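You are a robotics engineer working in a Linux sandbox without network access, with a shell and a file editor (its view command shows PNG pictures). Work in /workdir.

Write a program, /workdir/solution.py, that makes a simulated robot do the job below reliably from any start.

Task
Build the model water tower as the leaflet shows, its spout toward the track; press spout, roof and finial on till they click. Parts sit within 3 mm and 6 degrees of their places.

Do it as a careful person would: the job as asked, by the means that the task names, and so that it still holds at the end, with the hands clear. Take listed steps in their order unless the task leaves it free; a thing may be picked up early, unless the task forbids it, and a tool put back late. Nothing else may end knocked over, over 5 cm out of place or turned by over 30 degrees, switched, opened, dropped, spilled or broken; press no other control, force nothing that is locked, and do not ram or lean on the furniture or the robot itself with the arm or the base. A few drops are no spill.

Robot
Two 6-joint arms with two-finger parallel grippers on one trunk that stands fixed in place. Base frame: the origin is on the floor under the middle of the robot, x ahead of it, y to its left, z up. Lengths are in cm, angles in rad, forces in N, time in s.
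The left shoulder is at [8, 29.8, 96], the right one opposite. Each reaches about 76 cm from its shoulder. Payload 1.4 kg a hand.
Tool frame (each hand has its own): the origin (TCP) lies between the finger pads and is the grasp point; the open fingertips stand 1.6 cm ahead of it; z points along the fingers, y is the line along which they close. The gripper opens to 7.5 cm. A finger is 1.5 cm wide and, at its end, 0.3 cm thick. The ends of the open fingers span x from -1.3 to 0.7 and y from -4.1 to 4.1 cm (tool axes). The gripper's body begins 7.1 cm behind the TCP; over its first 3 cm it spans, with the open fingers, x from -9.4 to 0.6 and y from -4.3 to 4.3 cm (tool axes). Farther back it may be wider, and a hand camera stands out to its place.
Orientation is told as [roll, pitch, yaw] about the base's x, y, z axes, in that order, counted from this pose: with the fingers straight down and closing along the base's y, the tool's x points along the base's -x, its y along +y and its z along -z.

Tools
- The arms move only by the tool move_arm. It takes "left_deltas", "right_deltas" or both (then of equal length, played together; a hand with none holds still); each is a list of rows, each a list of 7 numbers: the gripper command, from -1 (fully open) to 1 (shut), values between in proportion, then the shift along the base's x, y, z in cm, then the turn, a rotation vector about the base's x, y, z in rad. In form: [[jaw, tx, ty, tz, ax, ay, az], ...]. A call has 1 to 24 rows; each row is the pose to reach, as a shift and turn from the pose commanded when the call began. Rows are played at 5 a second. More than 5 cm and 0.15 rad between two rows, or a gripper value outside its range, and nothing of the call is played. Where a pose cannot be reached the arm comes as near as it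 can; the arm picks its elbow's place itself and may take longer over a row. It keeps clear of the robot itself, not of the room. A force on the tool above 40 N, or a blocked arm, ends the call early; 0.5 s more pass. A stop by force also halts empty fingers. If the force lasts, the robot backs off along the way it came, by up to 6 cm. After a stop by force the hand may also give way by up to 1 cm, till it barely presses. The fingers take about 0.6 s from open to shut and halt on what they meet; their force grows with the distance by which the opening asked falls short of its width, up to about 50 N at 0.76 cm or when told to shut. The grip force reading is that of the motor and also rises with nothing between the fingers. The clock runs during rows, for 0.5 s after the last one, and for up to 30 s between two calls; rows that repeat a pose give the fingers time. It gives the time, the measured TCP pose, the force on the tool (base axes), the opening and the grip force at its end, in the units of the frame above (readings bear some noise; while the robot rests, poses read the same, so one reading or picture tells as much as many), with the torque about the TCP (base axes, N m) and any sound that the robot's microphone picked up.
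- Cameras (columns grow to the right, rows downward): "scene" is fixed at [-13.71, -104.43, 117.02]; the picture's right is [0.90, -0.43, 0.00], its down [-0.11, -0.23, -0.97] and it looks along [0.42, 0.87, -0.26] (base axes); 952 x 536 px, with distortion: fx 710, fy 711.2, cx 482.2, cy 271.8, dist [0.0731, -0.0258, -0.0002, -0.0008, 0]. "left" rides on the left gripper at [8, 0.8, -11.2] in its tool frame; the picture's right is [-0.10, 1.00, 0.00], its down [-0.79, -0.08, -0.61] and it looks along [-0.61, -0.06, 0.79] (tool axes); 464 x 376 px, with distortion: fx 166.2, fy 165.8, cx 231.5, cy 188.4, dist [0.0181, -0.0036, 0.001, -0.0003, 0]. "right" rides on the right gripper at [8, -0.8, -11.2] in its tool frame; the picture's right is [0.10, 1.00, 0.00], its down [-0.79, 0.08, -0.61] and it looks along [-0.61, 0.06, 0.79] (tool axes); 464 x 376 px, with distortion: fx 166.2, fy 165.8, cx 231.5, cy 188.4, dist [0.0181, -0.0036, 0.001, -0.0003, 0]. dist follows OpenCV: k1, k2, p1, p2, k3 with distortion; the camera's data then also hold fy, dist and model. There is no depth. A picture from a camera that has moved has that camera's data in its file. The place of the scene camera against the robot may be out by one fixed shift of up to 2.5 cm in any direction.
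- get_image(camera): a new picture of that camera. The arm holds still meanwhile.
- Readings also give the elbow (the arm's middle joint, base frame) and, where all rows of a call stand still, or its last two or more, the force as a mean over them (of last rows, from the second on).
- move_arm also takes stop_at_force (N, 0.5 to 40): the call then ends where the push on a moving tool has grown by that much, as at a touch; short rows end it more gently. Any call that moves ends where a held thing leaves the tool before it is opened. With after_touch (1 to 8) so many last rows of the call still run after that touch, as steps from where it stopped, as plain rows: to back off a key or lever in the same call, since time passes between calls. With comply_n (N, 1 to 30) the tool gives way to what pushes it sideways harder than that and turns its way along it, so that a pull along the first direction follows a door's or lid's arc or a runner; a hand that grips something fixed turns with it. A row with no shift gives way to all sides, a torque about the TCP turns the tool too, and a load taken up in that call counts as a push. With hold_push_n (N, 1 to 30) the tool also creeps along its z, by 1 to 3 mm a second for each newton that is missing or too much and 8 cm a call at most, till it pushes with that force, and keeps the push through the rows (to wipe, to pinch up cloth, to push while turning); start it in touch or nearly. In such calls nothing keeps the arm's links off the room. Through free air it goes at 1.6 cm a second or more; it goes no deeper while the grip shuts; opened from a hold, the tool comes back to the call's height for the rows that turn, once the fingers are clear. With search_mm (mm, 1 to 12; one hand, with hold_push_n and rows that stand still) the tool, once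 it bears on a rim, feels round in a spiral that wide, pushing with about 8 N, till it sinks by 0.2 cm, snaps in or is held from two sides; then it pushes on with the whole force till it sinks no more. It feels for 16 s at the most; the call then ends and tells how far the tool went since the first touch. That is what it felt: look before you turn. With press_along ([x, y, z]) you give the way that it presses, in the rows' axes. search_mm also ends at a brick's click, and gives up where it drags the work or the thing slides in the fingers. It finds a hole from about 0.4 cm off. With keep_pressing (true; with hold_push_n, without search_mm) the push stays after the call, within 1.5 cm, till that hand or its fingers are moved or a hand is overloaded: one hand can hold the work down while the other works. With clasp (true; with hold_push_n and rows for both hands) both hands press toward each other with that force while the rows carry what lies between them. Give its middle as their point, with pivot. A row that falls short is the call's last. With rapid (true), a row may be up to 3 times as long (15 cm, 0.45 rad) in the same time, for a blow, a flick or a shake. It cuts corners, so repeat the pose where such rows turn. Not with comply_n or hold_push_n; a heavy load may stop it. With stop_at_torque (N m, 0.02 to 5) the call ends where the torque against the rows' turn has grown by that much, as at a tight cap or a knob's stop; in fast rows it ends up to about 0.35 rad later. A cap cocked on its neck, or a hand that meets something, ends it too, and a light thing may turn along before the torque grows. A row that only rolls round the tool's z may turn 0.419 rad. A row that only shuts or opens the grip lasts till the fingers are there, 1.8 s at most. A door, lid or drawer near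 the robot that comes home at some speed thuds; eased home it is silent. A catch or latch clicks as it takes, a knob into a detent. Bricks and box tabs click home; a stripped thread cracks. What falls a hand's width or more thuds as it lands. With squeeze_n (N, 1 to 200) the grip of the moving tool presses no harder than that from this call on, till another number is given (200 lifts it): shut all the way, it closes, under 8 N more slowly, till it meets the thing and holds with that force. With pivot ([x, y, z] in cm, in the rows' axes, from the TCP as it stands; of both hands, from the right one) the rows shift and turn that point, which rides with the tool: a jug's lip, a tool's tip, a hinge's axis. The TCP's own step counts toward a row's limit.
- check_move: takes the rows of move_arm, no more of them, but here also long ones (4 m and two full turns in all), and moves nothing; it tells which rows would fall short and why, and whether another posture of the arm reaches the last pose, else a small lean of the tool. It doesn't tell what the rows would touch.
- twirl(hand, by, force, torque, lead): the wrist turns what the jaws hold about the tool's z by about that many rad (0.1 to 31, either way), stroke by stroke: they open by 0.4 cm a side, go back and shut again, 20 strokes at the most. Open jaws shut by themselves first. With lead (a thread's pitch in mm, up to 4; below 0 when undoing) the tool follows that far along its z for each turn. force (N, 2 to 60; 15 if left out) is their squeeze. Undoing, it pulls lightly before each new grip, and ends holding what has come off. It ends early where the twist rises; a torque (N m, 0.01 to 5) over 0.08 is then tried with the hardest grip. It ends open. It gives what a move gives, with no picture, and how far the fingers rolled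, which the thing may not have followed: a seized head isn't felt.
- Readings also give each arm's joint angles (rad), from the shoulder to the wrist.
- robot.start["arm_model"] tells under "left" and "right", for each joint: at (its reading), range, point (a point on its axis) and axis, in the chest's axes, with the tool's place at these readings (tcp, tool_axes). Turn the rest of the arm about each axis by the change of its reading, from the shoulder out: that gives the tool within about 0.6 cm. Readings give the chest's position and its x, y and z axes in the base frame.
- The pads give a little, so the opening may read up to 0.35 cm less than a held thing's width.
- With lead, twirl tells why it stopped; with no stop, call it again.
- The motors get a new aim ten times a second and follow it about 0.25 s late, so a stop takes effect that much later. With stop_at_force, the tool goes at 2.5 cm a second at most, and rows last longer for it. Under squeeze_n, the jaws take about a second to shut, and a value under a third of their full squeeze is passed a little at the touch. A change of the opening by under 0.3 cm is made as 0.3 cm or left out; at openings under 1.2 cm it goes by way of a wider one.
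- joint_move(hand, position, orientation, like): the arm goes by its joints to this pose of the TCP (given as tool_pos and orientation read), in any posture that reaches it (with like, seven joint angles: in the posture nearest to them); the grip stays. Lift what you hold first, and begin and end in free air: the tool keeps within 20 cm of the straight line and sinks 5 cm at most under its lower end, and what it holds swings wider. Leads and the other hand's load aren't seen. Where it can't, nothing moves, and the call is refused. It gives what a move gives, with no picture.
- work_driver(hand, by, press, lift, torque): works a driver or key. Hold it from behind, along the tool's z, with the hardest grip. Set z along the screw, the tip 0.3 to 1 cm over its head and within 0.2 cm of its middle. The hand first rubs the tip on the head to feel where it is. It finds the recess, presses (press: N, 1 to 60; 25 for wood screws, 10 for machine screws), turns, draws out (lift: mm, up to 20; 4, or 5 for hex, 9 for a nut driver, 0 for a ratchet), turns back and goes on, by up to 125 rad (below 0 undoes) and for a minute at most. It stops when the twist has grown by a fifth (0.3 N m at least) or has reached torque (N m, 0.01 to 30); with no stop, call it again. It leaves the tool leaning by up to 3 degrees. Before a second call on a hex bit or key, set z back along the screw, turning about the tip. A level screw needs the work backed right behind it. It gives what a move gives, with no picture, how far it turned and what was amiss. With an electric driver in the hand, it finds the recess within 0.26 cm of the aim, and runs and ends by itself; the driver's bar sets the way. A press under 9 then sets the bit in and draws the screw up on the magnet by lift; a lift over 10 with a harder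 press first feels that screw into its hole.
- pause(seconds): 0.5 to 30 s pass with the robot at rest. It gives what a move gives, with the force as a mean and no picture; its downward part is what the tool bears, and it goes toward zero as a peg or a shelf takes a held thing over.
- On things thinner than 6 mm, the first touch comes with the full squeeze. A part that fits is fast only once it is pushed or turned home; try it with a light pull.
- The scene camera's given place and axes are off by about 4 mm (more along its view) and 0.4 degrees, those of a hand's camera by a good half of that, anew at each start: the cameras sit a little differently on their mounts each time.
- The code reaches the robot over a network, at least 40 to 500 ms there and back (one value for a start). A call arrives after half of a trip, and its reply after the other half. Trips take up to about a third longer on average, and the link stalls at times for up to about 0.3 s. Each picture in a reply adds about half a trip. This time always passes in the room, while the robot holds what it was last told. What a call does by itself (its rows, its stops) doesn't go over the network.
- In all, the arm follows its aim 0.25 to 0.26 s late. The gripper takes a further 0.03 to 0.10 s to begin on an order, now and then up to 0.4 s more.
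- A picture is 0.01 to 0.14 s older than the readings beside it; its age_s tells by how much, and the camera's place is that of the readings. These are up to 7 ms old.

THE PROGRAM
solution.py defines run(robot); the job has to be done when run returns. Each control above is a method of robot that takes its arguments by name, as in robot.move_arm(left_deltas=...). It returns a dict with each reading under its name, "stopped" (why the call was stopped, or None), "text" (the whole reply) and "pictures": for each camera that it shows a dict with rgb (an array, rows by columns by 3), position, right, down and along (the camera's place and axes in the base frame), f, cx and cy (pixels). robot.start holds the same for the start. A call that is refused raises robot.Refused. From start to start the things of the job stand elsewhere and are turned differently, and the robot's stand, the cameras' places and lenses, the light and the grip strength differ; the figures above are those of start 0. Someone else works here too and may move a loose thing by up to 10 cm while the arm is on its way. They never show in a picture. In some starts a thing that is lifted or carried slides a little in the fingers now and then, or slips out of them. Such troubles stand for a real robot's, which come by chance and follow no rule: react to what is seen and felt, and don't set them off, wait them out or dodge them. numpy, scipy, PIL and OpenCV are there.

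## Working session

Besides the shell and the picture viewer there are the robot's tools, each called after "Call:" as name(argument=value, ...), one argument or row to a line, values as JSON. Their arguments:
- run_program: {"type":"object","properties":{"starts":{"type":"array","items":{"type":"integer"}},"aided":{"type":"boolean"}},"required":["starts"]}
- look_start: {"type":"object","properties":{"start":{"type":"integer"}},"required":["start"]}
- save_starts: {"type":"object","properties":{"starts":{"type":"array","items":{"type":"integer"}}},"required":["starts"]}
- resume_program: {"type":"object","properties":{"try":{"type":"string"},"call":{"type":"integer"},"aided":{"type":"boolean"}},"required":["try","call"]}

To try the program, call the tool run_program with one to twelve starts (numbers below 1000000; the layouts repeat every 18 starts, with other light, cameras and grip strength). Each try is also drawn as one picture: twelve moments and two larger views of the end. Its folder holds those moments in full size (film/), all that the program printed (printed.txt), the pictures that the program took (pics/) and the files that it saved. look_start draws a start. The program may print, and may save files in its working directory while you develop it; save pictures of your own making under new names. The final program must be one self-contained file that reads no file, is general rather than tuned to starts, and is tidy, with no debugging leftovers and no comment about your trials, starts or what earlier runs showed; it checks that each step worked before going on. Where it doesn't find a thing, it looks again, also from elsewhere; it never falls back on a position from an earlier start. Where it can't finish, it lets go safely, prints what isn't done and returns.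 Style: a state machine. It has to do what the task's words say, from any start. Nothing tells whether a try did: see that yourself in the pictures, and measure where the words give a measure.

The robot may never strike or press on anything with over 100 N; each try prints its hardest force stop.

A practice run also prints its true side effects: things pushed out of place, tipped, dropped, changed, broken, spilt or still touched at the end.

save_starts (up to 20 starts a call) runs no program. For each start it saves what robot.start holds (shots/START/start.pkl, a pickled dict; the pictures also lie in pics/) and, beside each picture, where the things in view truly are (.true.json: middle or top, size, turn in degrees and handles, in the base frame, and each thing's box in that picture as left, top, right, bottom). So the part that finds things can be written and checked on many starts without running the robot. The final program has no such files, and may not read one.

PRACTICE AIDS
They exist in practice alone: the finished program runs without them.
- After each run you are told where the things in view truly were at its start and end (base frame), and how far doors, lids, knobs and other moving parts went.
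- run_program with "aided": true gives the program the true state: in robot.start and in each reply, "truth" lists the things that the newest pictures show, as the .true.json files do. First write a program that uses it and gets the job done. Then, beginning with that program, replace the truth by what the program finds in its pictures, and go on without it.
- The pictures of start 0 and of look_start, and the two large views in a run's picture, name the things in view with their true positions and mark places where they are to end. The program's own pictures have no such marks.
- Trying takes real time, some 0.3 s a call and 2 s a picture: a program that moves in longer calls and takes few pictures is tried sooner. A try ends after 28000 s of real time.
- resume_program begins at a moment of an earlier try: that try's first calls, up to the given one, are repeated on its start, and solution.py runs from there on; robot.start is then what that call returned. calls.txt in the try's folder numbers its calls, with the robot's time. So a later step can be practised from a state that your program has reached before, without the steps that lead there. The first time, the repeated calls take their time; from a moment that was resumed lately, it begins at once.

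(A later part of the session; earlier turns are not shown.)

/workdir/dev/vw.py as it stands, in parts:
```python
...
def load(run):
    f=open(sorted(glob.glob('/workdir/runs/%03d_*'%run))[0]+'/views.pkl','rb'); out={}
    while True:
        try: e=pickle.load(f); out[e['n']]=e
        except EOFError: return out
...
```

Call:
run_program(
  starts=[0,1,2,3,4,5,6,7,8],
  aided=true,
)

```text
start 0: the program ran to its end; ended at 20 s after 17 calls; force stops 0; side effects: none; picture: runs/017_start0/film.png
truly, at the start (base frame, cm): water tower footing middle [56.7, 13.3, 73.0], turned -81.0 degrees; frost casing middle [36.3, -27.0, 73.0], turned -117.0 degrees; trestle bent middle [42.5, -8.5, 76.6], turned -90.0 degrees; trestle bent middle [52.5, -8.5, 76.6], turned -90.0 degrees; tank platform middle [42.0, 38.1, 74.2], turned -98.0 degrees; water tank middle [51.0, 43.3, 75.1], turned -146.0 degrees; tower ladder middle [52.5, -18.5, 79.2], turned -90.0 degrees; water spout middle [53.1, 29.2, 73.2], turned -66.0 degrees; tank roof middle [37.9, 26.2, 74.3], turned 69.0 degrees; roof finial middle [51.3, 37.0, 73.2], turned 170.0 degrees; tank parts rack middle [47.5, 36.6, 72.8], turned -84.0 degrees; trestle parts rack middle [47.5, -13.0, 72.8], turned -90.0 degrees
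truly, at the end (base frame, cm): water tower footing middle [56.7, 13.3, 73.0], turned -81.0 degrees; frost casing middle [36.3, -27.0, 73.0], turned -117.0 degrees; trestle bent middle [42.5, -8.5, 76.6], turned -90.0 degrees; trestle bent middle [52.5, -8.5, 76.6], turned -90.0 degrees; tank platform middle [42.0, 38.1, 74.2], turned -98.0 degrees; water tank middle [51.0, 43.3, 75.1], turned -146.0 degrees; tower ladder middle [52.5, -18.5, 79.2], turned -90.0 degrees; water spout middle [53.1, 29.2, 73.2], turned -66.0 degrees; tank roof middle [37.9, 26.2, 74.3], turned 69.0 degrees; roof finial middle [51.3, 37.0, 73.2], turned 170.0 degrees; trestle parts rack middle [47.5, -13.0, 72.8], turned -90.0 degrees; tank parts rack middle [47.5, 36.6, 72.8], turned -84.0 degrees

start 1: the program ran to its end; ended at 19 s after 17 calls; force stops 0; side effects: none; picture: runs/017_start1/film.png
truly, at the start (base frame, cm): water tower footing middle [48.0, 6.1, 73.0], turned 76.0 degrees; frost casing middle [41.8, -21.4, 76.1], turned -133.0 degrees; trestle bent middle [42.1, -13.9, 76.6], turned -88.0 degrees; trestle bent middle [52.1, -13.6, 76.6], turned -88.0 degrees; tank platform middle [40.9, 41.6, 73.6], turned -91.0 degrees; water tank middle [61.7, 34.2, 75.1], turned 103.0 degrees; tower ladder middle [52.3, -23.6, 79.2], turned -88.0 degrees; water spout middle [60.3, 41.3, 72.8], turned 142.0 degrees; tank roof middle [52.2, 23.0, 74.3], turned 123.0 degrees; roof finial middle [44.1, 18.6, 72.6], turned -138.0 degrees; tank parts rack middle [52.5, 31.0, 72.8], turned -90.0 degrees; trestle parts rack middle [47.2, -18.3, 72.8], turned -88.0 degrees
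truly, at the end (base frame, cm): water tower footing middle [48.0, 6.1, 73.0], turned 76.0 degrees; frost casing middle [41.8, -21.4, 76.1], turned -133.0 degrees; trestle bent middle [42.1, -13.9, 76.6], turned -88.0 degrees; trestle bent middle [52.1, -13.6, 76.6], turned -88.0 degrees; tank platform middle [40.9, 41.6, 73.6], turned -91.0 degrees; water tank middle [61.7, 34.2, 75.1], turned 103.0 degrees; tower ladder middle [52.3, -23.6, 79.2], turned -88.0 degrees; water spout middle [60.3, 41.3, 72.8], turned 142.0 degrees; tank roof middle [52.2, 23.0, 74.3], turned 123.0 degrees; roof finial middle [44.1, 18.6, 72.6], turned -138.0 degrees; trestle parts rack middle [47.2, -18.3, 72.8], turned -88.0 degrees; tank parts rack middle [52.5, 31.0, 72.8], turned -90.0 degrees

start 2: the program ran to its end; ended at 16 s after 17 calls; force stops 0; side effects: none; picture: runs/017_start2/film.png
truly, at the start (base frame, cm): water tower footing middle [40.4, -8.3, 73.0], turned -103.0 degrees; frost casing middle [37.8, -33.9, 76.1], turned 97.0 degrees; trestle bent middle [37.5, -28.5, 76.6], turned -90.0 degrees; trestle bent middle [47.5, -28.5, 76.6], turned -90.0 degrees; tank platform middle [40.8, 22.8, 74.4], turned 88.0 degrees; water tank middle [52.8, 18.1, 75.1], turned -106.0 degrees; tower ladder middle [47.5, -38.5, 79.2], turned -90.0 degrees; water spout middle [47.0, 21.6, 73.2], turned -126.0 degrees; tank roof middle [39.6, 5.6, 74.2], turned 79.0 degrees; trestle parts rack middle [42.5, -33.0, 72.8], turned -90.0 degrees; tank parts rack middle [45.5, 15.0, 72.8], turned -106.0 degrees
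truly, at the end (base frame, cm): water tower footing middle [40.4, -8.3, 73.0], turned -103.0 degrees; frost casing middle [37.8, -33.9, 76.1], turned 97.0 degrees; trestle bent middle [37.5, -28.5, 76.6], turned -90.0 degrees; trestle bent middle [47.5, -28.5, 76.6], turned -90.0 degrees; tank platform middle [40.8, 22.8, 74.4], turned 88.0 degrees; water tank middle [52.8, 18.1, 75.1], turned -106.0 degrees; tower ladder middle [47.5, -38.5, 79.2], turned -90.0 degrees; water spout middle [47.0, 21.6, 73.2], turned -126.0 degrees; tank roof middle [39.6, 5.6, 74.2], turned 79.0 degrees; roof finial middle [54.3, 24.7, 72.6], turned -38.0 degrees; trestle parts rack middle [42.5, -33.0, 72.8], turned -90.0 degrees; tank parts rack middle [45.5, 15.0, 72.8], turned -106.0 degrees; water tower leaflet middle [71.2, -1.0, 85.3], turned -89.0 degrees

start 3: the program ran to its end; ended at 19 s after 17 calls; force stops 0; side effects: none; picture: runs/017_start3/film.png
truly, at the start (base frame, cm): water tower footing middle [43.9, -6.9, 73.0], turned 93.0 degrees; frost casing middle [26.1, -32.5, 76.1], turned 137.0 degrees; trestle bent middle [31.2, -23.4, 76.6], turned -89.0 degrees; trestle bent middle [41.2, -23.2, 76.6], turned -89.0 degrees; tank platform middle [28.0, 31.9, 74.1], turned 3.0 degrees; water tank middle [43.5, 27.0, 75.1], turned -102.0 degrees; tower ladder middle [41.3, -33.2, 79.2], turned -89.0 degrees; water spout middle [28.5, 24.1, 73.2], turned -141.0 degrees; tank roof middle [45.8, 12.2, 74.3], turned -69.0 degrees; roof finial middle [38.2, 27.4, 73.2], turned 40.0 degrees; trestle parts rack middle [36.2, -27.8, 72.8], turned -89.0 degrees; tank parts rack middle [36.4, 23.4, 72.8], turned -102.0 degrees; water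 tower leaflet middle [66.3, -4.6, 85.3], turned -89.0 degrees
truly, at the end (base frame, cm): water tower footing middle [43.9, -6.9, 73.0], turned 93.0 degrees; frost casing middle [26.1, -32.5, 76.1], turned 137.0 degrees; trestle bent middle [31.2, -23.4, 76.6], turned -89.0 degrees; trestle bent middle [41.2, -23.2, 76.6], turned -89.0 degrees; tank platform middle [28.0, 31.9, 74.1], turned 3.0 degrees; water tank middle [43.5, 27.0, 75.1], turned -102.0 degrees; tower ladder middle [41.3, -33.2, 79.2], turned -89.0 degrees; water spout middle [28.5, 24.1, 73.2], turned -141.0 degrees; tank roof middle [45.8, 12.2, 74.3], turned -69.0 degrees; roof finial middle [38.2, 27.4, 73.2], turned 40.0 degrees; trestle parts rack middle [36.2, -27.8, 72.8], turned -89.0 degrees; tank parts rack middle [36.4, 23.4, 72.8], turned -102.0 degrees; water tower leaflet middle [66.3, -4.6, 85.3], turned -89.0 degrees

start 4: the program ran to its end; ended at 22 s after 17 calls; force stops 0; side effects: none; picture: runs/017_start4/film.png
truly, at the start (base frame, cm): water tower footing middle [31.5, -9.4, 73.0], turned -167.0 degrees; frost casing middle [43.3, -34.7, 76.1], turned -96.0 degrees; trestle bent middle [32.4, -28.9, 76.6], turned -88.0 degrees; trestle bent middle [42.4, -28.4, 76.6], turned -88.0 degrees; tank platform middle [41.0, 25.0, 73.7], turned -25.0 degrees; water tank middle [49.3, 25.1, 74.8], turned 83.0 degrees; tower ladder middle [42.8, -38.4, 79.2], turned -88.0 degrees; water spout middle [47.2, 15.8, 73.2], turned -86.0 degrees; tank roof middle [30.8, 4.9, 74.2], turned 4.0 degrees; roof finial middle [31.7, 24.3, 73.2], turned 54.0 degrees; tank parts rack middle [41.2, 13.8, 72.8], turned -98.0 degrees; trestle parts rack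 middle [37.6, -33.1, 72.8], turned -88.0 degrees; water tower leaflet middle [69.0, -7.2, 85.3], turned -86.0 degrees
truly, at the end (base frame, cm): water tower footing middle [31.5, -9.4, 73.0], turned -167.0 degrees; frost casing middle [43.3, -34.7, 76.1], turned -96.0 degrees; trestle bent middle [32.4, -28.9, 76.6], turned -88.0 degrees; trestle bent middle [42.4, -28.4, 76.6], turned -88.0 degrees; tank platform middle [41.0, 25.0, 73.7], turned -25.0 degrees; water tank middle [49.3, 25.1, 74.8], turned 83.0 degrees; tower ladder middle [42.8, -38.4, 79.2], turned -88.0 degrees; water spout middle [47.2, 15.8, 73.2], turned -86.0 degrees; tank roof middle [30.8, 4.9, 74.2], turned 4.0 degrees; roof finial middle [31.7, 24.3, 73.2], turned 54.0 degrees; tank parts rack middle [41.2, 13.8, 72.8], turned -98.0 degrees; trestle parts rack middle [37.6, -33.1, 72.8], turned -88.0 degrees; water tower leaflet middle [69.0, -7.2, 85.3], turned -86.0 degrees

start 5: the program ran to its end; ended at 19 s after 17 calls; force stops 0; side effects: none; picture: runs/017_start5/film.png
truly, at the start (base frame, cm): water tower footing middle [53.0, 10.0, 73.0], turned -173.0 degrees; frost casing middle [56.2, -20.8, 73.0], turned 100.0 degrees; trestle bent middle [35.7, -13.8, 76.6], turned -89.0 degrees; trestle bent middle [45.7, -13.7, 76.6], turned -89.0 degrees; tank platform middle [32.4, 37.6, 74.4], turned 132.0 degrees; water tank middle [48.6, 37.2, 75.1], turned 179.0 degrees; tower ladder middle [45.9, -23.7, 79.2], turned -89.0 degrees; water spout middle [34.5, 28.5, 73.2], turned -61.0 degrees; tank roof middle [31.1, 20.4, 74.2], turned 10.0 degrees; roof finial middle [38.1, 20.4, 72.6], turned -73.0 degrees; tank parts rack middle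 [39.9, 30.9, 72.8], turned -89.0 degrees; trestle parts rack middle [40.8, -18.3, 72.8], turned -89.0 degrees
truly, at the end (base frame, cm): water tower footing middle [53.0, 10.0, 73.0], turned -173.0 degrees; frost casing middle [56.2, -20.8, 73.0], turned 100.0 degrees; trestle bent middle [35.7, -13.8, 76.6], turned -89.0 degrees; trestle bent middle [45.7, -13.7, 76.6], turned -89.0 degrees; tank platform middle [32.4, 37.6, 74.4], turned 132.0 degrees; water tank middle [48.6, 37.2, 75.1], turned 179.0 degrees; tower ladder middle [45.9, -23.7, 79.2], turned -89.0 degrees; water spout middle [34.5, 28.5, 73.2], turned -61.0 degrees; tank roof middle [31.1, 20.4, 74.2], turned 10.0 degrees; roof finial middle [38.1, 20.4, 72.6], turned -73.0 degrees; trestle parts rack middle [40.8, -18.3, 72.8], turned -89.0 degrees; tank parts rack middle [39.9, 30.9, 72.8], turned -89.0 degrees; water tower leaflet middle [75.8, 2.2, 85.3], turned -96.0 degrees

start 6: the program ran to its end; ended at 17 s after 17 calls; force stops 0; side effects: none; picture: runs/017_start6/film.png
truly, at the start (base frame, cm): water tower footing middle [47.3, 8.7, 73.0], turned -10.0 degrees; frost casing middle [40.0, -19.6, 76.1], turned 75.0 degrees; trestle bent middle [43.5, -13.3, 76.6], turned -92.0 degrees; trestle bent middle [53.5, -13.6, 76.6], turned -92.0 degrees; tank platform middle [31.0, 40.2, 73.4], turned 146.0 degrees; water tank middle [51.9, 41.5, 75.0], turned 57.0 degrees; tower ladder middle [53.2, -23.6, 79.2], turned -92.0 degrees; water spout middle [36.0, 24.0, 73.2], turned 106.0 degrees; tank roof middle [54.4, 26.1, 74.2], turned 161.0 degrees; roof finial middle [45.8, 37.4, 73.2], turned 114.0 degrees; tank parts rack middle [42.5, 31.0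, 72.8], turned -90.0 degrees; trestle parts rack middle [48.4, -17.9, 72.8], turned -92.0 degrees
truly, at the end (base frame, cm): water tower footing middle [47.3, 8.7, 73.0], turned -10.0 degrees; frost casing middle [40.0, -19.6, 76.1], turned 75.0 degrees; trestle bent middle [43.5, -13.3, 76.6], turned -92.0 degrees; trestle bent middle [53.5, -13.6, 76.6], turned -92.0 degrees; tank platform middle [31.0, 40.2, 73.4], turned 146.0 degrees; water tank middle [51.9, 41.5, 75.0], turned 57.0 degrees; tower ladder middle [53.2, -23.6, 79.2], turned -92.0 degrees; water spout middle [36.0, 24.0, 73.2], turned 106.0 degrees; tank roof middle [54.4, 26.1, 74.2], turned 161.0 degrees; roof finial middle [45.8, 37.4, 73.2], turned 114.0 degrees; trestle parts rack middle [48.4, -17.9, 72.8], turned -92.0 degrees; tank parts rack middle [42.5, 31.0, 72.8], turned -90.0 degrees

start 7: the program ran to its end; ended at 19 s after 17 calls; force stops 0; side effects: none; picture: runs/017_start7/film.png
truly, at the start (base frame, cm): water tower footing middle [34.5, 0.5, 73.0], turned -66.0 degrees; frost casing middle [37.9, -24.0, 76.1], turned -62.0 degrees; trestle bent middle [33.4, -18.8, 76.6], turned -86.0 degrees; trestle bent middle [43.3, -18.1, 76.6], turned -86.0 degrees; tank platform middle [27.4, 30.4, 74.1], turned -81.0 degrees; water tank middle [49.9, 33.3, 74.9], turned 169.0 degrees; tower ladder middle [44.0, -28.0, 79.2], turned -86.0 degrees; water spout middle [36.0, 15.6, 73.2], turned -116.0 degrees; tank roof middle [48.9, 15.7, 74.2], turned -23.0 degrees; roof finial middle [37.7, 36.6, 72.6], turned 23.0 degrees; tank parts rack middle [37.5, 26.0, 72.8], turned -90.0 degrees; water tower leaflet middle [65.7, 8.8, 85.3], turned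 -85.0 degrees; trestle parts rack middle [38.7, -22.9, 72.8], turned -86.0 degrees
truly, at the end (base frame, cm): water tower footing middle [34.5, 0.5, 73.0], turned -66.0 degrees; frost casing middle [37.9, -24.0, 76.1], turned -62.0 degrees; trestle bent middle [33.4, -18.8, 76.6], turned -86.0 degrees; trestle bent middle [43.3, -18.1, 76.6], turned -86.0 degrees; tank platform middle [27.4, 30.4, 74.1], turned -81.0 degrees; water tank middle [49.9, 33.3, 74.9], turned 169.0 degrees; tower ladder middle [44.0, -28.0, 79.2], turned -86.0 degrees; water spout middle [36.0, 15.6, 73.2], turned -116.0 degrees; tank roof middle [48.9, 15.7, 74.2], turned -23.0 degrees; roof finial middle [37.7, 36.6, 72.6], turned 23.0 degrees; trestle parts rack middle [38.7, -22.9, 72.8], turned -86.0 degrees; tank parts rack middle [37.5, 26.0, 72.8], turned -90.0 degrees; water tower leaflet middle [65.7, 8.8, 85.3], turned -85.0 degrees

start 8: the program ran to its end; ended at 24 s after 17 calls; force stops 0; side effects: none; picture: runs/017_start8/film.png
truly, at the start (base frame, cm): water tower footing middle [45.0, 1.9, 73.0], turned -68.0 degrees; frost casing middle [54.4, -29.7, 73.0], turned 139.0 degrees; trestle bent middle [32.5, -18.5, 76.6], turned -90.0 degrees; trestle bent middle [42.5, -18.5, 76.6], turned -90.0 degrees; tank platform middle [37.3, 27.1, 74.1], turned -116.0 degrees; water tank middle [46.5, 36.9, 74.9], turned 19.0 degrees; tower ladder middle [42.5, -28.5, 79.2], turned -90.0 degrees; water spout middle [25.4, 34.8, 72.6], turned -96.0 degrees; tank roof middle [29.2, 15.1, 74.1], turned -68.0 degrees; roof finial middle [47.9, 16.8, 73.2], turned 105.0 degrees; tank parts rack middle [41.0, 25.4, 72.8], turned -88.0 degrees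; trestle parts rack middle [37.5, -23.0, 72.8], turned -90.0 degrees; water tower leaflet middle [71.3, 6.7, 85.3], turned -86.0 degrees
truly, at the end (base frame, cm): water tower footing middle [45.0, 1.9, 73.0], turned -68.0 degrees; frost casing middle [54.4, -29.7, 73.0], turned 139.0 degrees; trestle bent middle [32.5, -18.5, 76.6], turned -90.0 degrees; trestle bent middle [42.5, -18.5, 76.6], turned -90.0 degrees; tank platform middle [37.3, 27.1, 74.1], turned -116.0 degrees; water tank middle [46.5, 36.9, 74.9], turned 19.0 degrees; tower ladder middle [42.5, -28.5, 79.2], turned -90.0 degrees; water spout middle [25.4, 34.8, 72.6], turned -96.0 degrees; tank roof middle [29.2, 15.1, 74.1], turned -68.0 degrees; roof finial middle [47.9, 16.8, 73.2], turned 105.0 degrees; trestle parts rack middle [37.5, -23.0, 72.8], turned -90.0 degrees; tank parts rack middle [41.0, 25.4, 72.8], turned -88.0 degrees; water tower leaflet middle [71.3, 6.7, 85.3], turned -86.0 degrees
```

```bash
cd /workdir; stat -c '%y %n' runs/*/survey.pkl
```

```text
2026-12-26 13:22:24.240619072 +0000 runs/017_start0/survey.pkl
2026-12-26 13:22:25.045125273 +0000 runs/017_start1/survey.pkl
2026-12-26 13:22:22.560619011 +0000 runs/017_start2/survey.pkl
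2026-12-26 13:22:53.094963851 +0000 runs/017_start3/survey.pkl
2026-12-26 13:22:53.617491240 +0000 runs/017_start4/survey.pkl
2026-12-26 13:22:54.140620165 +0000 runs/017_start5/survey.pkl
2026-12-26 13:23:15.634640638 +0000 runs/017_start6/survey.pkl
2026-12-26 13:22:55.638414679 +0000 runs/017_start7/survey.pkl
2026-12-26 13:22:29.968619282 +0000 runs/017_start8/survey.pkl
```

Call:
run_program(
  starts=[9,10,11,12,13,14,15,16,17],
  aided=true,
)

```text
start 9: the program ran to its end; ended at 22 s after 17 calls; force stops 0; side effects: none; picture: runs/018_start9/film.png
truly, at the start (base frame, cm): water tower footing middle [54.5, 3.4, 73.0], turned 132.0 degrees; frost casing middle [45.9, -24.4, 76.1], turned 138.0 degrees; trestle bent middle [37.5, -18.5, 76.6], turned -90.0 degrees; trestle bent middle [47.5, -18.5, 76.6], turned -90.0 degrees; tank platform middle [38.6, 36.9, 73.8], turned -40.0 degrees; water tank middle [54.2, 28.7, 75.0], turned 16.0 degrees; tower ladder middle [47.5, -28.5, 79.2], turned -90.0 degrees; water spout middle [33.3, 23.4, 73.2], turned -166.0 degrees; tank roof middle [45.1, 19.6, 74.3], turned -121.0 degrees; roof finial middle [31.5, 18.7, 73.2], turned 67.0 degrees; tank parts rack middle [42.5, 26.0, 72.8], turned -90.0 degrees; trestle parts rack middle [42.5, -23.0, 72.8], turned -90.0 degrees
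truly, at the end (base frame, cm): water tower footing middle [54.5, 3.4, 73.0], turned 132.0 degrees; frost casing middle [45.9, -24.4, 76.1], turned 138.0 degrees; trestle bent middle [37.5, -18.5, 76.6], turned -90.0 degrees; trestle bent middle [47.5, -18.5, 76.6], turned -90.0 degrees; tank platform middle [38.6, 36.9, 73.8], turned -40.0 degrees; water tank middle [54.2, 28.7, 75.0], turned 16.0 degrees; tower ladder middle [47.5, -28.5, 79.2], turned -90.0 degrees; water spout middle [33.3, 23.4, 73.2], turned -166.0 degrees; tank roof middle [45.1, 19.6, 74.3], turned -121.0 degrees; roof finial middle [31.5, 18.7, 73.2], turned 67.0 degrees; trestle parts rack middle [42.5, -23.0, 72.8], turned -90.0 degrees; tank parts rack middle [42.5, 26.0, 72.8], turned -90.0 degrees; water tower leaflet middle [77.0, -1.8, 85.3], turned -89.0 degrees

start 10: the program ran to its end; ended at 19 s after 17 calls; force stops 0; side effects: none; picture: runs/018_start10/film.png
truly, at the start (base frame, cm): water tower footing middle [51.0, -0.2, 73.0], turned -34.0 degrees; frost casing middle [36.9, -25.5, 76.1], turned 174.0 degrees; trestle bent middle [40.6, -18.3, 76.6], turned -91.0 degrees; trestle bent middle [50.6, -18.4, 76.6], turned -91.0 degrees; tank platform middle [36.4, 30.9, 73.8], turned -130.0 degrees; water tank middle [57.0, 30.1, 75.1], turned -107.0 degrees; tower ladder middle [50.5, -28.4, 79.2], turned -91.0 degrees; water spout middle [55.8, 23.7, 73.2], turned -121.0 degrees; tank roof middle [44.0, 15.8, 74.2], turned -99.0 degrees; roof finial middle [35.4, 15.4, 72.6], turned -149.0 degrees; tank parts rack middle [48.7, 26.3, 72.8], turned -88.0 degrees; trestle parts rack middle [45.6, -22.8, 72.8], turned -91.0 degrees
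truly, at the end (base frame, cm): water tower footing middle [51.0, -0.2, 73.0], turned -34.0 degrees; frost casing middle [36.9, -25.5, 76.1], turned 174.0 degrees; trestle bent middle [40.6, -18.3, 76.6], turned -91.0 degrees; trestle bent middle [50.6, -18.4, 76.6], turned -91.0 degrees; tank platform middle [36.4, 30.9, 73.8], turned -130.0 degrees; water tank middle [57.0, 30.1, 75.1], turned -107.0 degrees; tower ladder middle [50.5, -28.4, 79.2], turned -91.0 degrees; water spout middle [55.8, 23.7, 73.2], turned -121.0 degrees; tank roof middle [44.0, 15.8, 74.2], turned -99.0 degrees; roof finial middle [35.4, 15.4, 72.6], turned -149.0 degrees; trestle parts rack middle [45.6, -22.8, 72.8], turned -91.0 degrees; tank parts rack middle [48.7, 26.3, 72.8], turned -88.0 degrees; water tower leaflet middle [78.2, 2.3, 85.3], turned -104.0 degrees

start 11: the program ran to its end; ended at 20 s after 17 calls; force stops 0; side effects: none; picture: runs/018_start11/film.png
truly, at the start (base frame, cm): water tower footing middle [40.5, 6.6, 73.0], turned -3.0 degrees; frost casing middle [40.2, -20.6, 76.1], turned -22.0 degrees; trestle bent middle [37.5, -13.5, 76.6], turned -90.0 degrees; trestle bent middle [47.5, -13.5, 76.6], turned -90.0 degrees; tank platform middle [54.9, 21.5, 73.4], turned -26.0 degrees; water tank middle [50.3, 38.5, 75.1], turned -43.0 degrees; tower ladder middle [47.5, -23.5, 79.2], turned -90.0 degrees; water spout middle [41.0, 38.8, 73.5], turned 95.0 degrees; tank roof middle [43.4, 20.8, 74.3], turned 109.0 degrees; roof finial middle [48.5, 31.3, 73.2], turned -4.0 degrees; trestle parts rack middle [42.5, -18.0, 72.8], turned -90.0 degrees; tank parts rack middle [42.5, 30.1, 72.8], turned -85.0 degrees
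truly, at the end (base frame, cm): water tower footing middle [40.5, 6.6, 73.0], turned -3.0 degrees; frost casing middle [40.2, -20.6, 76.1], turned -22.0 degrees; trestle bent middle [37.5, -13.5, 76.6], turned -90.0 degrees; trestle bent middle [47.5, -13.5, 76.6], turned -90.0 degrees; tank platform middle [54.9, 21.5, 73.4], turned -26.0 degrees; water tank middle [50.3, 38.5, 75.1], turned -43.0 degrees; tower ladder middle [47.5, -23.5, 79.2], turned -90.0 degrees; water spout middle [41.0, 38.8, 73.5], turned 95.0 degrees; tank roof middle [43.4, 20.8, 74.3], turned 109.0 degrees; roof finial middle [48.5, 31.3, 73.2], turned -4.0 degrees; trestle parts rack middle [42.5, -18.0, 72.8], turned -90.0 degrees; tank parts rack middle [42.5, 30.1, 72.8], turned -85.0 degrees; water tower leaflet middle [74.5, -4.2, 85.3], turned -91.0 degrees

start 12: the program ran to its end; ended at 17 s after 17 calls; force stops 0; side effects: none; picture: runs/018_start12/film.png
truly, at the start (base frame, cm): water tower footing middle [54.5, -4.8, 73.0], turned -82.0 degrees; frost casing middle [41.3, -32.1, 76.1], turned -21.0 degrees; trestle bent middle [36.6, -23.0, 76.6], turned -93.0 degrees; trestle bent middle [46.6, -23.5, 76.6], turned -93.0 degrees; tank platform middle [31.0, 31.5, 73.7], turned 33.0 degrees; water tank middle [52.8, 25.0, 75.1], turned 58.0 degrees; tower ladder middle [46.1, -33.5, 79.2], turned -93.0 degrees; water spout middle [45.4, 24.1, 73.2], turned 75.0 degrees; tank roof middle [51.7, 12.9, 74.3], turned -107.0 degrees; roof finial middle [41.6, 17.5, 73.2], turned 109.0 degrees; trestle parts rack middle [41.4, -27.7, 72.8], turned -93.0 degrees; tank parts rack middle [42.5, 21.0, 72.8], turned -90.0 degrees
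truly, at the end (base frame, cm): water tower footing middle [54.5, -4.8, 73.0], turned -82.0 degrees; frost casing middle [41.3, -32.1, 76.1], turned -21.0 degrees; trestle bent middle [36.6, -23.0, 76.6], turned -93.0 degrees; trestle bent middle [46.6, -23.5, 76.6], turned -93.0 degrees; tank platform middle [31.0, 31.5, 73.7], turned 33.0 degrees; water tank middle [52.8, 25.0, 75.1], turned 58.0 degrees; tower ladder middle [46.1, -33.5, 79.2], turned -93.0 degrees; water spout middle [45.4, 24.1, 73.2], turned 75.0 degrees; tank roof middle [51.7, 12.9, 74.3], turned -107.0 degrees; roof finial middle [41.6, 17.5, 73.2], turned 109.0 degrees; trestle parts rack middle [41.4, -27.7, 72.8], turned -93.0 degrees; tank parts rack middle [42.5, 21.0, 72.8], turned -90.0 degrees; water tower leaflet middle [77.8, 3.7, 85.3], turned -90.0 degrees

start 13: the program ran to its end; ended at 20 s after 17 calls; force stops 0; side effects: none; picture: runs/018_start13/film.png
truly, at the start (base frame, cm): water tower footing middle [39.2, 7.2, 73.0], turned -95.0 degrees; frost casing middle [34.8, -19.7, 76.1], turned -54.0 degrees; trestle bent middle [37.5, -13.5, 76.6], turned -90.0 degrees; trestle bent middle [47.5, -13.5, 76.6], turned -90.0 degrees; tank platform middle [34.1, 26.1, 73.4], turned -24.0 degrees; water tank middle [55.2, 38.8, 74.8], turned -124.0 degrees; tower ladder middle [47.5, -23.5, 79.2], turned -90.0 degrees; water spout middle [46.4, 39.1, 73.2], turned 162.0 degrees; tank roof middle [55.1, 25.7, 74.2], turned -166.0 degrees; roof finial middle [33.6, 40.5, 73.1], turned 91.0 degrees; tank parts rack middle [42.8, 30.4, 72.8], turned -85.0 degrees; trestle parts rack middle [42.5, -18.0, 72.8], turned -90.0 degrees; water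 tower leaflet middle [75.0, 0.6, 85.3], turned -86.0 degrees
truly, at the end (base frame, cm): water tower footing middle [39.2, 7.2, 73.0], turned -95.0 degrees; frost casing middle [34.8, -19.7, 76.1], turned -54.0 degrees; trestle bent middle [37.5, -13.5, 76.6], turned -90.0 degrees; trestle bent middle [47.5, -13.5, 76.6], turned -90.0 degrees; tank platform middle [34.1, 26.1, 73.4], turned -24.0 degrees; water tank middle [55.2, 38.8, 74.8], turned -124.0 degrees; tower ladder middle [47.5, -23.5, 79.2], turned -90.0 degrees; water spout middle [46.4, 39.1, 73.2], turned 162.0 degrees; tank roof middle [55.1, 25.7, 74.2], turned -166.0 degrees; roof finial middle [33.6, 40.5, 73.1], turned 91.0 degrees; trestle parts rack middle [42.5, -18.0, 72.8], turned -90.0 degrees; tank parts rack middle [42.8, 30.4, 72.8], turned -85.0 degrees; water tower leaflet middle [75.0, 0.6, 85.3], turned -86.0 degrees

start 14: the program ran to its end; ended at 18 s after 17 calls; force stops 0; side effects: none; picture: runs/018_start14/film.png
truly, at the start (base frame, cm): water tower footing middle [51.1, 3.1, 73.0], turned -33.0 degrees; frost casing middle [45.8, -9.9, 73.3], turned 90.0 degrees; trestle bent middle [35.9, -18.0, 76.6], turned -91.0 degrees; trestle bent middle [45.9, -18.1, 76.6], turned -91.0 degrees; tank platform middle [30.9, 23.2, 73.4], turned -13.0 degrees; water tank middle [55.0, 35.6, 74.9], turned -29.0 degrees; tower ladder middle [45.8, -28.1, 79.2], turned -91.0 degrees; water spout middle [47.4, 37.0, 72.7], turned 90.0 degrees; tank roof middle [46.4, 20.2, 74.3], turned -38.0 degrees; roof finial middle [31.7, 6.3, 72.6], turned 120.0 degrees; trestle parts rack middle [40.9, -22.6, 72.8], turned -91.0 degrees; tank parts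 rack middle [42.5, 26.0, 72.8], turned -90.0 degrees
truly, at the end (base frame, cm): water tower footing middle [51.1, 3.1, 73.0], turned -33.0 degrees; frost casing middle [45.8, -9.9, 73.3], turned 90.0 degrees; trestle bent middle [35.9, -18.0, 76.6], turned -91.0 degrees; trestle bent middle [45.9, -18.1, 76.6], turned -91.0 degrees; tank platform middle [30.9, 23.2, 73.4], turned -13.0 degrees; water tank middle [55.0, 35.6, 74.9], turned -29.0 degrees; tower ladder middle [45.8, -28.1, 79.2], turned -91.0 degrees; water spout middle [47.4, 37.0, 72.7], turned 90.0 degrees; tank roof middle [46.4, 20.2, 74.3], turned -38.0 degrees; roof finial middle [31.7, 6.3, 72.6], turned 120.0 degrees; trestle parts rack middle [40.9, -22.6, 72.8], turned -91.0 degrees; tank parts rack middle [42.5, 26.0, 72.8], turned -90.0 degrees; water tower leaflet middle [76.5, 7.5, 85.3], turned -94.0 degrees

start 15: the program ran to its end; ended at 22 s after 17 calls; force stops 0; side effects: none; picture: runs/018_start15/film.png
truly, at the start (base frame, cm): water tower footing middle [59.8, -2.1, 73.0], turned -10.0 degrees; frost casing middle [56.0, -32.3, 76.1], turned 47.0 degrees; trestle bent middle [42.5, -23.5, 76.6], turned -90.0 degrees; trestle bent middle [52.5, -23.5, 76.6], turned -90.0 degrees; tank platform middle [55.1, 22.6, 73.4], turned 17.0 degrees; water tank middle [59.3, 31.6, 74.5], turned -14.0 degrees; tower ladder middle [52.5, -33.5, 79.2], turned -90.0 degrees; water spout middle [44.9, 15.8, 73.2], turned 1.0 degrees; tank roof middle [37.4, 10.6, 74.2], turned -101.0 degrees; roof finial middle [45.5, 10.0, 72.6], turned -18.0 degrees; tank parts rack middle [45.4, 22.7, 72.8], turned -81.0 degrees; trestle parts rack middle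 [47.5, -28.0, 72.8], turned -90.0 degrees
truly, at the end (base frame, cm): water tower footing middle [59.8, -2.1, 73.0], turned -10.0 degrees; frost casing middle [56.0, -32.3, 76.1], turned 47.0 degrees; trestle bent middle [42.5, -23.5, 76.6], turned -90.0 degrees; trestle bent middle [52.5, -23.5, 76.6], turned -90.0 degrees; tank platform middle [55.1, 22.6, 73.4], turned 17.0 degrees; water tank middle [59.3, 31.6, 74.5], turned -14.0 degrees; tower ladder middle [52.5, -33.5, 79.2], turned -90.0 degrees; water spout middle [44.9, 15.8, 73.2], turned 1.0 degrees; tank roof middle [37.4, 10.6, 74.2], turned -101.0 degrees; roof finial middle [45.5, 10.0, 72.6], turned -18.0 degrees; trestle parts rack middle [47.5, -28.0, 72.8], turned -90.0 degrees; tank parts rack middle [45.4, 22.7, 72.8], turned -81.0 degrees

start 16: the program ran to its end; ended at 21 s after 18 calls; force stops 0; side effects: none; picture: runs/018_start16/film.png
truly, at the start (base frame, cm): water tower footing middle [31.1, 10.2, 73.0], turned -2.0 degrees; frost casing middle [37.3, -3.5, 73.0], turned -168.0 degrees; trestle bent middle [33.2, -13.5, 76.6], turned -88.0 degrees; trestle bent middle [43.2, -13.1, 76.6], turned -88.0 degrees; tank platform middle [31.6, 40.3, 73.9], turned -68.0 degrees; water tank middle [49.8, 33.2, 75.1], turned -136.0 degrees; tower ladder middle [43.6, -23.1, 79.2], turned -88.0 degrees; water spout middle [31.8, 29.0, 73.2], turned -10.0 degrees; tank roof middle [43.6, 25.2, 74.3], turned 164.0 degrees; roof finial middle [27.4, 30.5, 72.6], turned -58.0 degrees; tank parts rack middle [41.2, 31.8, 72.8], turned -101.0 degrees; trestle parts rack middle [38.4, -17.8, 72.8], turned -88.0 degrees
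truly, at the end (base frame, cm): water tower footing middle [31.1, 10.2, 73.0], turned -2.0 degrees; frost casing middle [37.3, -3.5, 73.0], turned -168.0 degrees; trestle bent middle [33.2, -13.5, 76.6], turned -88.0 degrees; trestle bent middle [43.2, -13.1, 76.6], turned -88.0 degrees; tank platform middle [31.6, 40.3, 73.9], turned -68.0 degrees; water tank middle [49.8, 33.2, 75.1], turned -136.0 degrees; tower ladder middle [43.6, -23.1, 79.2], turned -88.0 degrees; water spout middle [31.8, 29.0, 73.2], turned -10.0 degrees; tank roof middle [43.6, 25.2, 74.3], turned 164.0 degrees; roof finial middle [27.4, 30.5, 72.6], turned -58.0 degrees; trestle parts rack middle [38.4, -17.8, 72.8], turned -88.0 degrees; tank parts rack middle [41.2, 31.8, 72.8], turned -101.0 degrees; water tower leaflet middle [72.0, -5.3, 85.3], turned -93.0 degrees

start 17: the program ran to its end; ended at 22 s after 18 calls; force stops 0; side effects: none; picture: runs/018_start17/film.png
truly, at the start (base frame, cm): water tower footing middle [33.5, 6.7, 73.0], turned 153.0 degrees; frost casing middle [31.7, -26.9, 76.1], turned -12.0 degrees; trestle bent middle [27.7, -13.9, 76.6], turned -90.0 degrees; trestle bent middle [37.7, -13.9, 76.6], turned -90.0 degrees; tank platform middle [26.0, 31.9, 74.1], turned 45.0 degrees; water tank middle [44.4, 37.7, 74.9], turned 75.0 degrees; tower ladder middle [37.8, -23.9, 79.2], turned -90.0 degrees; water spout middle [27.7, 23.2, 73.2], turned -98.0 degrees; tank roof middle [35.8, 31.7, 74.3], turned 78.0 degrees; roof finial middle [35.5, 22.0, 73.2], turned 11.0 degrees; tank parts rack middle [32.9, 30.5, 72.8], turned -84.0 degrees; trestle parts rack middle [32.7, -18.4, 72.8], turned -90.0 degrees; water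 tower leaflet middle [65.6, -3.6, 85.3], turned -90.0 degrees
truly, at the end (base frame, cm): water tower footing middle [33.5, 6.7, 73.0], turned 153.0 degrees; frost casing middle [31.7, -26.9, 76.1], turned -12.0 degrees; trestle bent middle [27.7, -13.9, 76.6], turned -90.0 degrees; trestle bent middle [37.7, -13.9, 76.6], turned -90.0 degrees; tank platform middle [26.0, 31.9, 74.1], turned 45.0 degrees; water tank middle [44.4, 37.7, 74.9], turned 75.0 degrees; tower ladder middle [37.8, -23.9, 79.2], turned -90.0 degrees; water spout middle [27.7, 23.2, 73.2], turned -98.0 degrees; tank roof middle [35.8, 31.7, 74.3], turned 78.0 degrees; roof finial middle [35.5, 22.0, 73.2], turned 11.0 degrees; trestle parts rack middle [32.7, -18.4, 72.8], turned -90.0 degrees; tank parts rack middle [32.9, 30.5, 72.8], turned -84.0 degrees; water tower leaflet middle [65.6, -3.6, 85.3], turned -90.0 degrees
```

```bash
cd /workdir; python - <<'EOF'
import pickle,glob,cv2,numpy as np
def S(n): return pickle.load(open(glob.glob('runs/01[78]_start%d/survey.pkl'%n)[0],'rb'))
rows=[]
for n in (0,8,13):
    s=S(n); ims=[x['picture']['rgb'][::-1,::-1,::-1] for x in s['shots']]
    rows+= [np.hstack(ims[:4]),np.hstack(ims[4:])]
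cv2.imwrite('m.png',np.vstack(rows)[:376*4])
print(s['shots'][0]['truth'][:2] if isinstance(s['shots'][0]['truth'],list) else s['shots'][0]['truth'])
EOF
```

```text
[{'name': 'water tower footing', 'centre': [39.2, 7.2, 73.0], 'size': [15.0, 16.0, 2.0], 'yaw': -95.0, 'tilt': 0, 'foot_top_z': [72.0, 74.0]}, {'name': 'frost casing', 'centre': [34.8, -19.7, 76.1], 'size': [2.0, 2.0, 6.9], 'yaw': -54.0, 'tilt': 0, 'foot_top_z': [72.6, 79.5]}]
```

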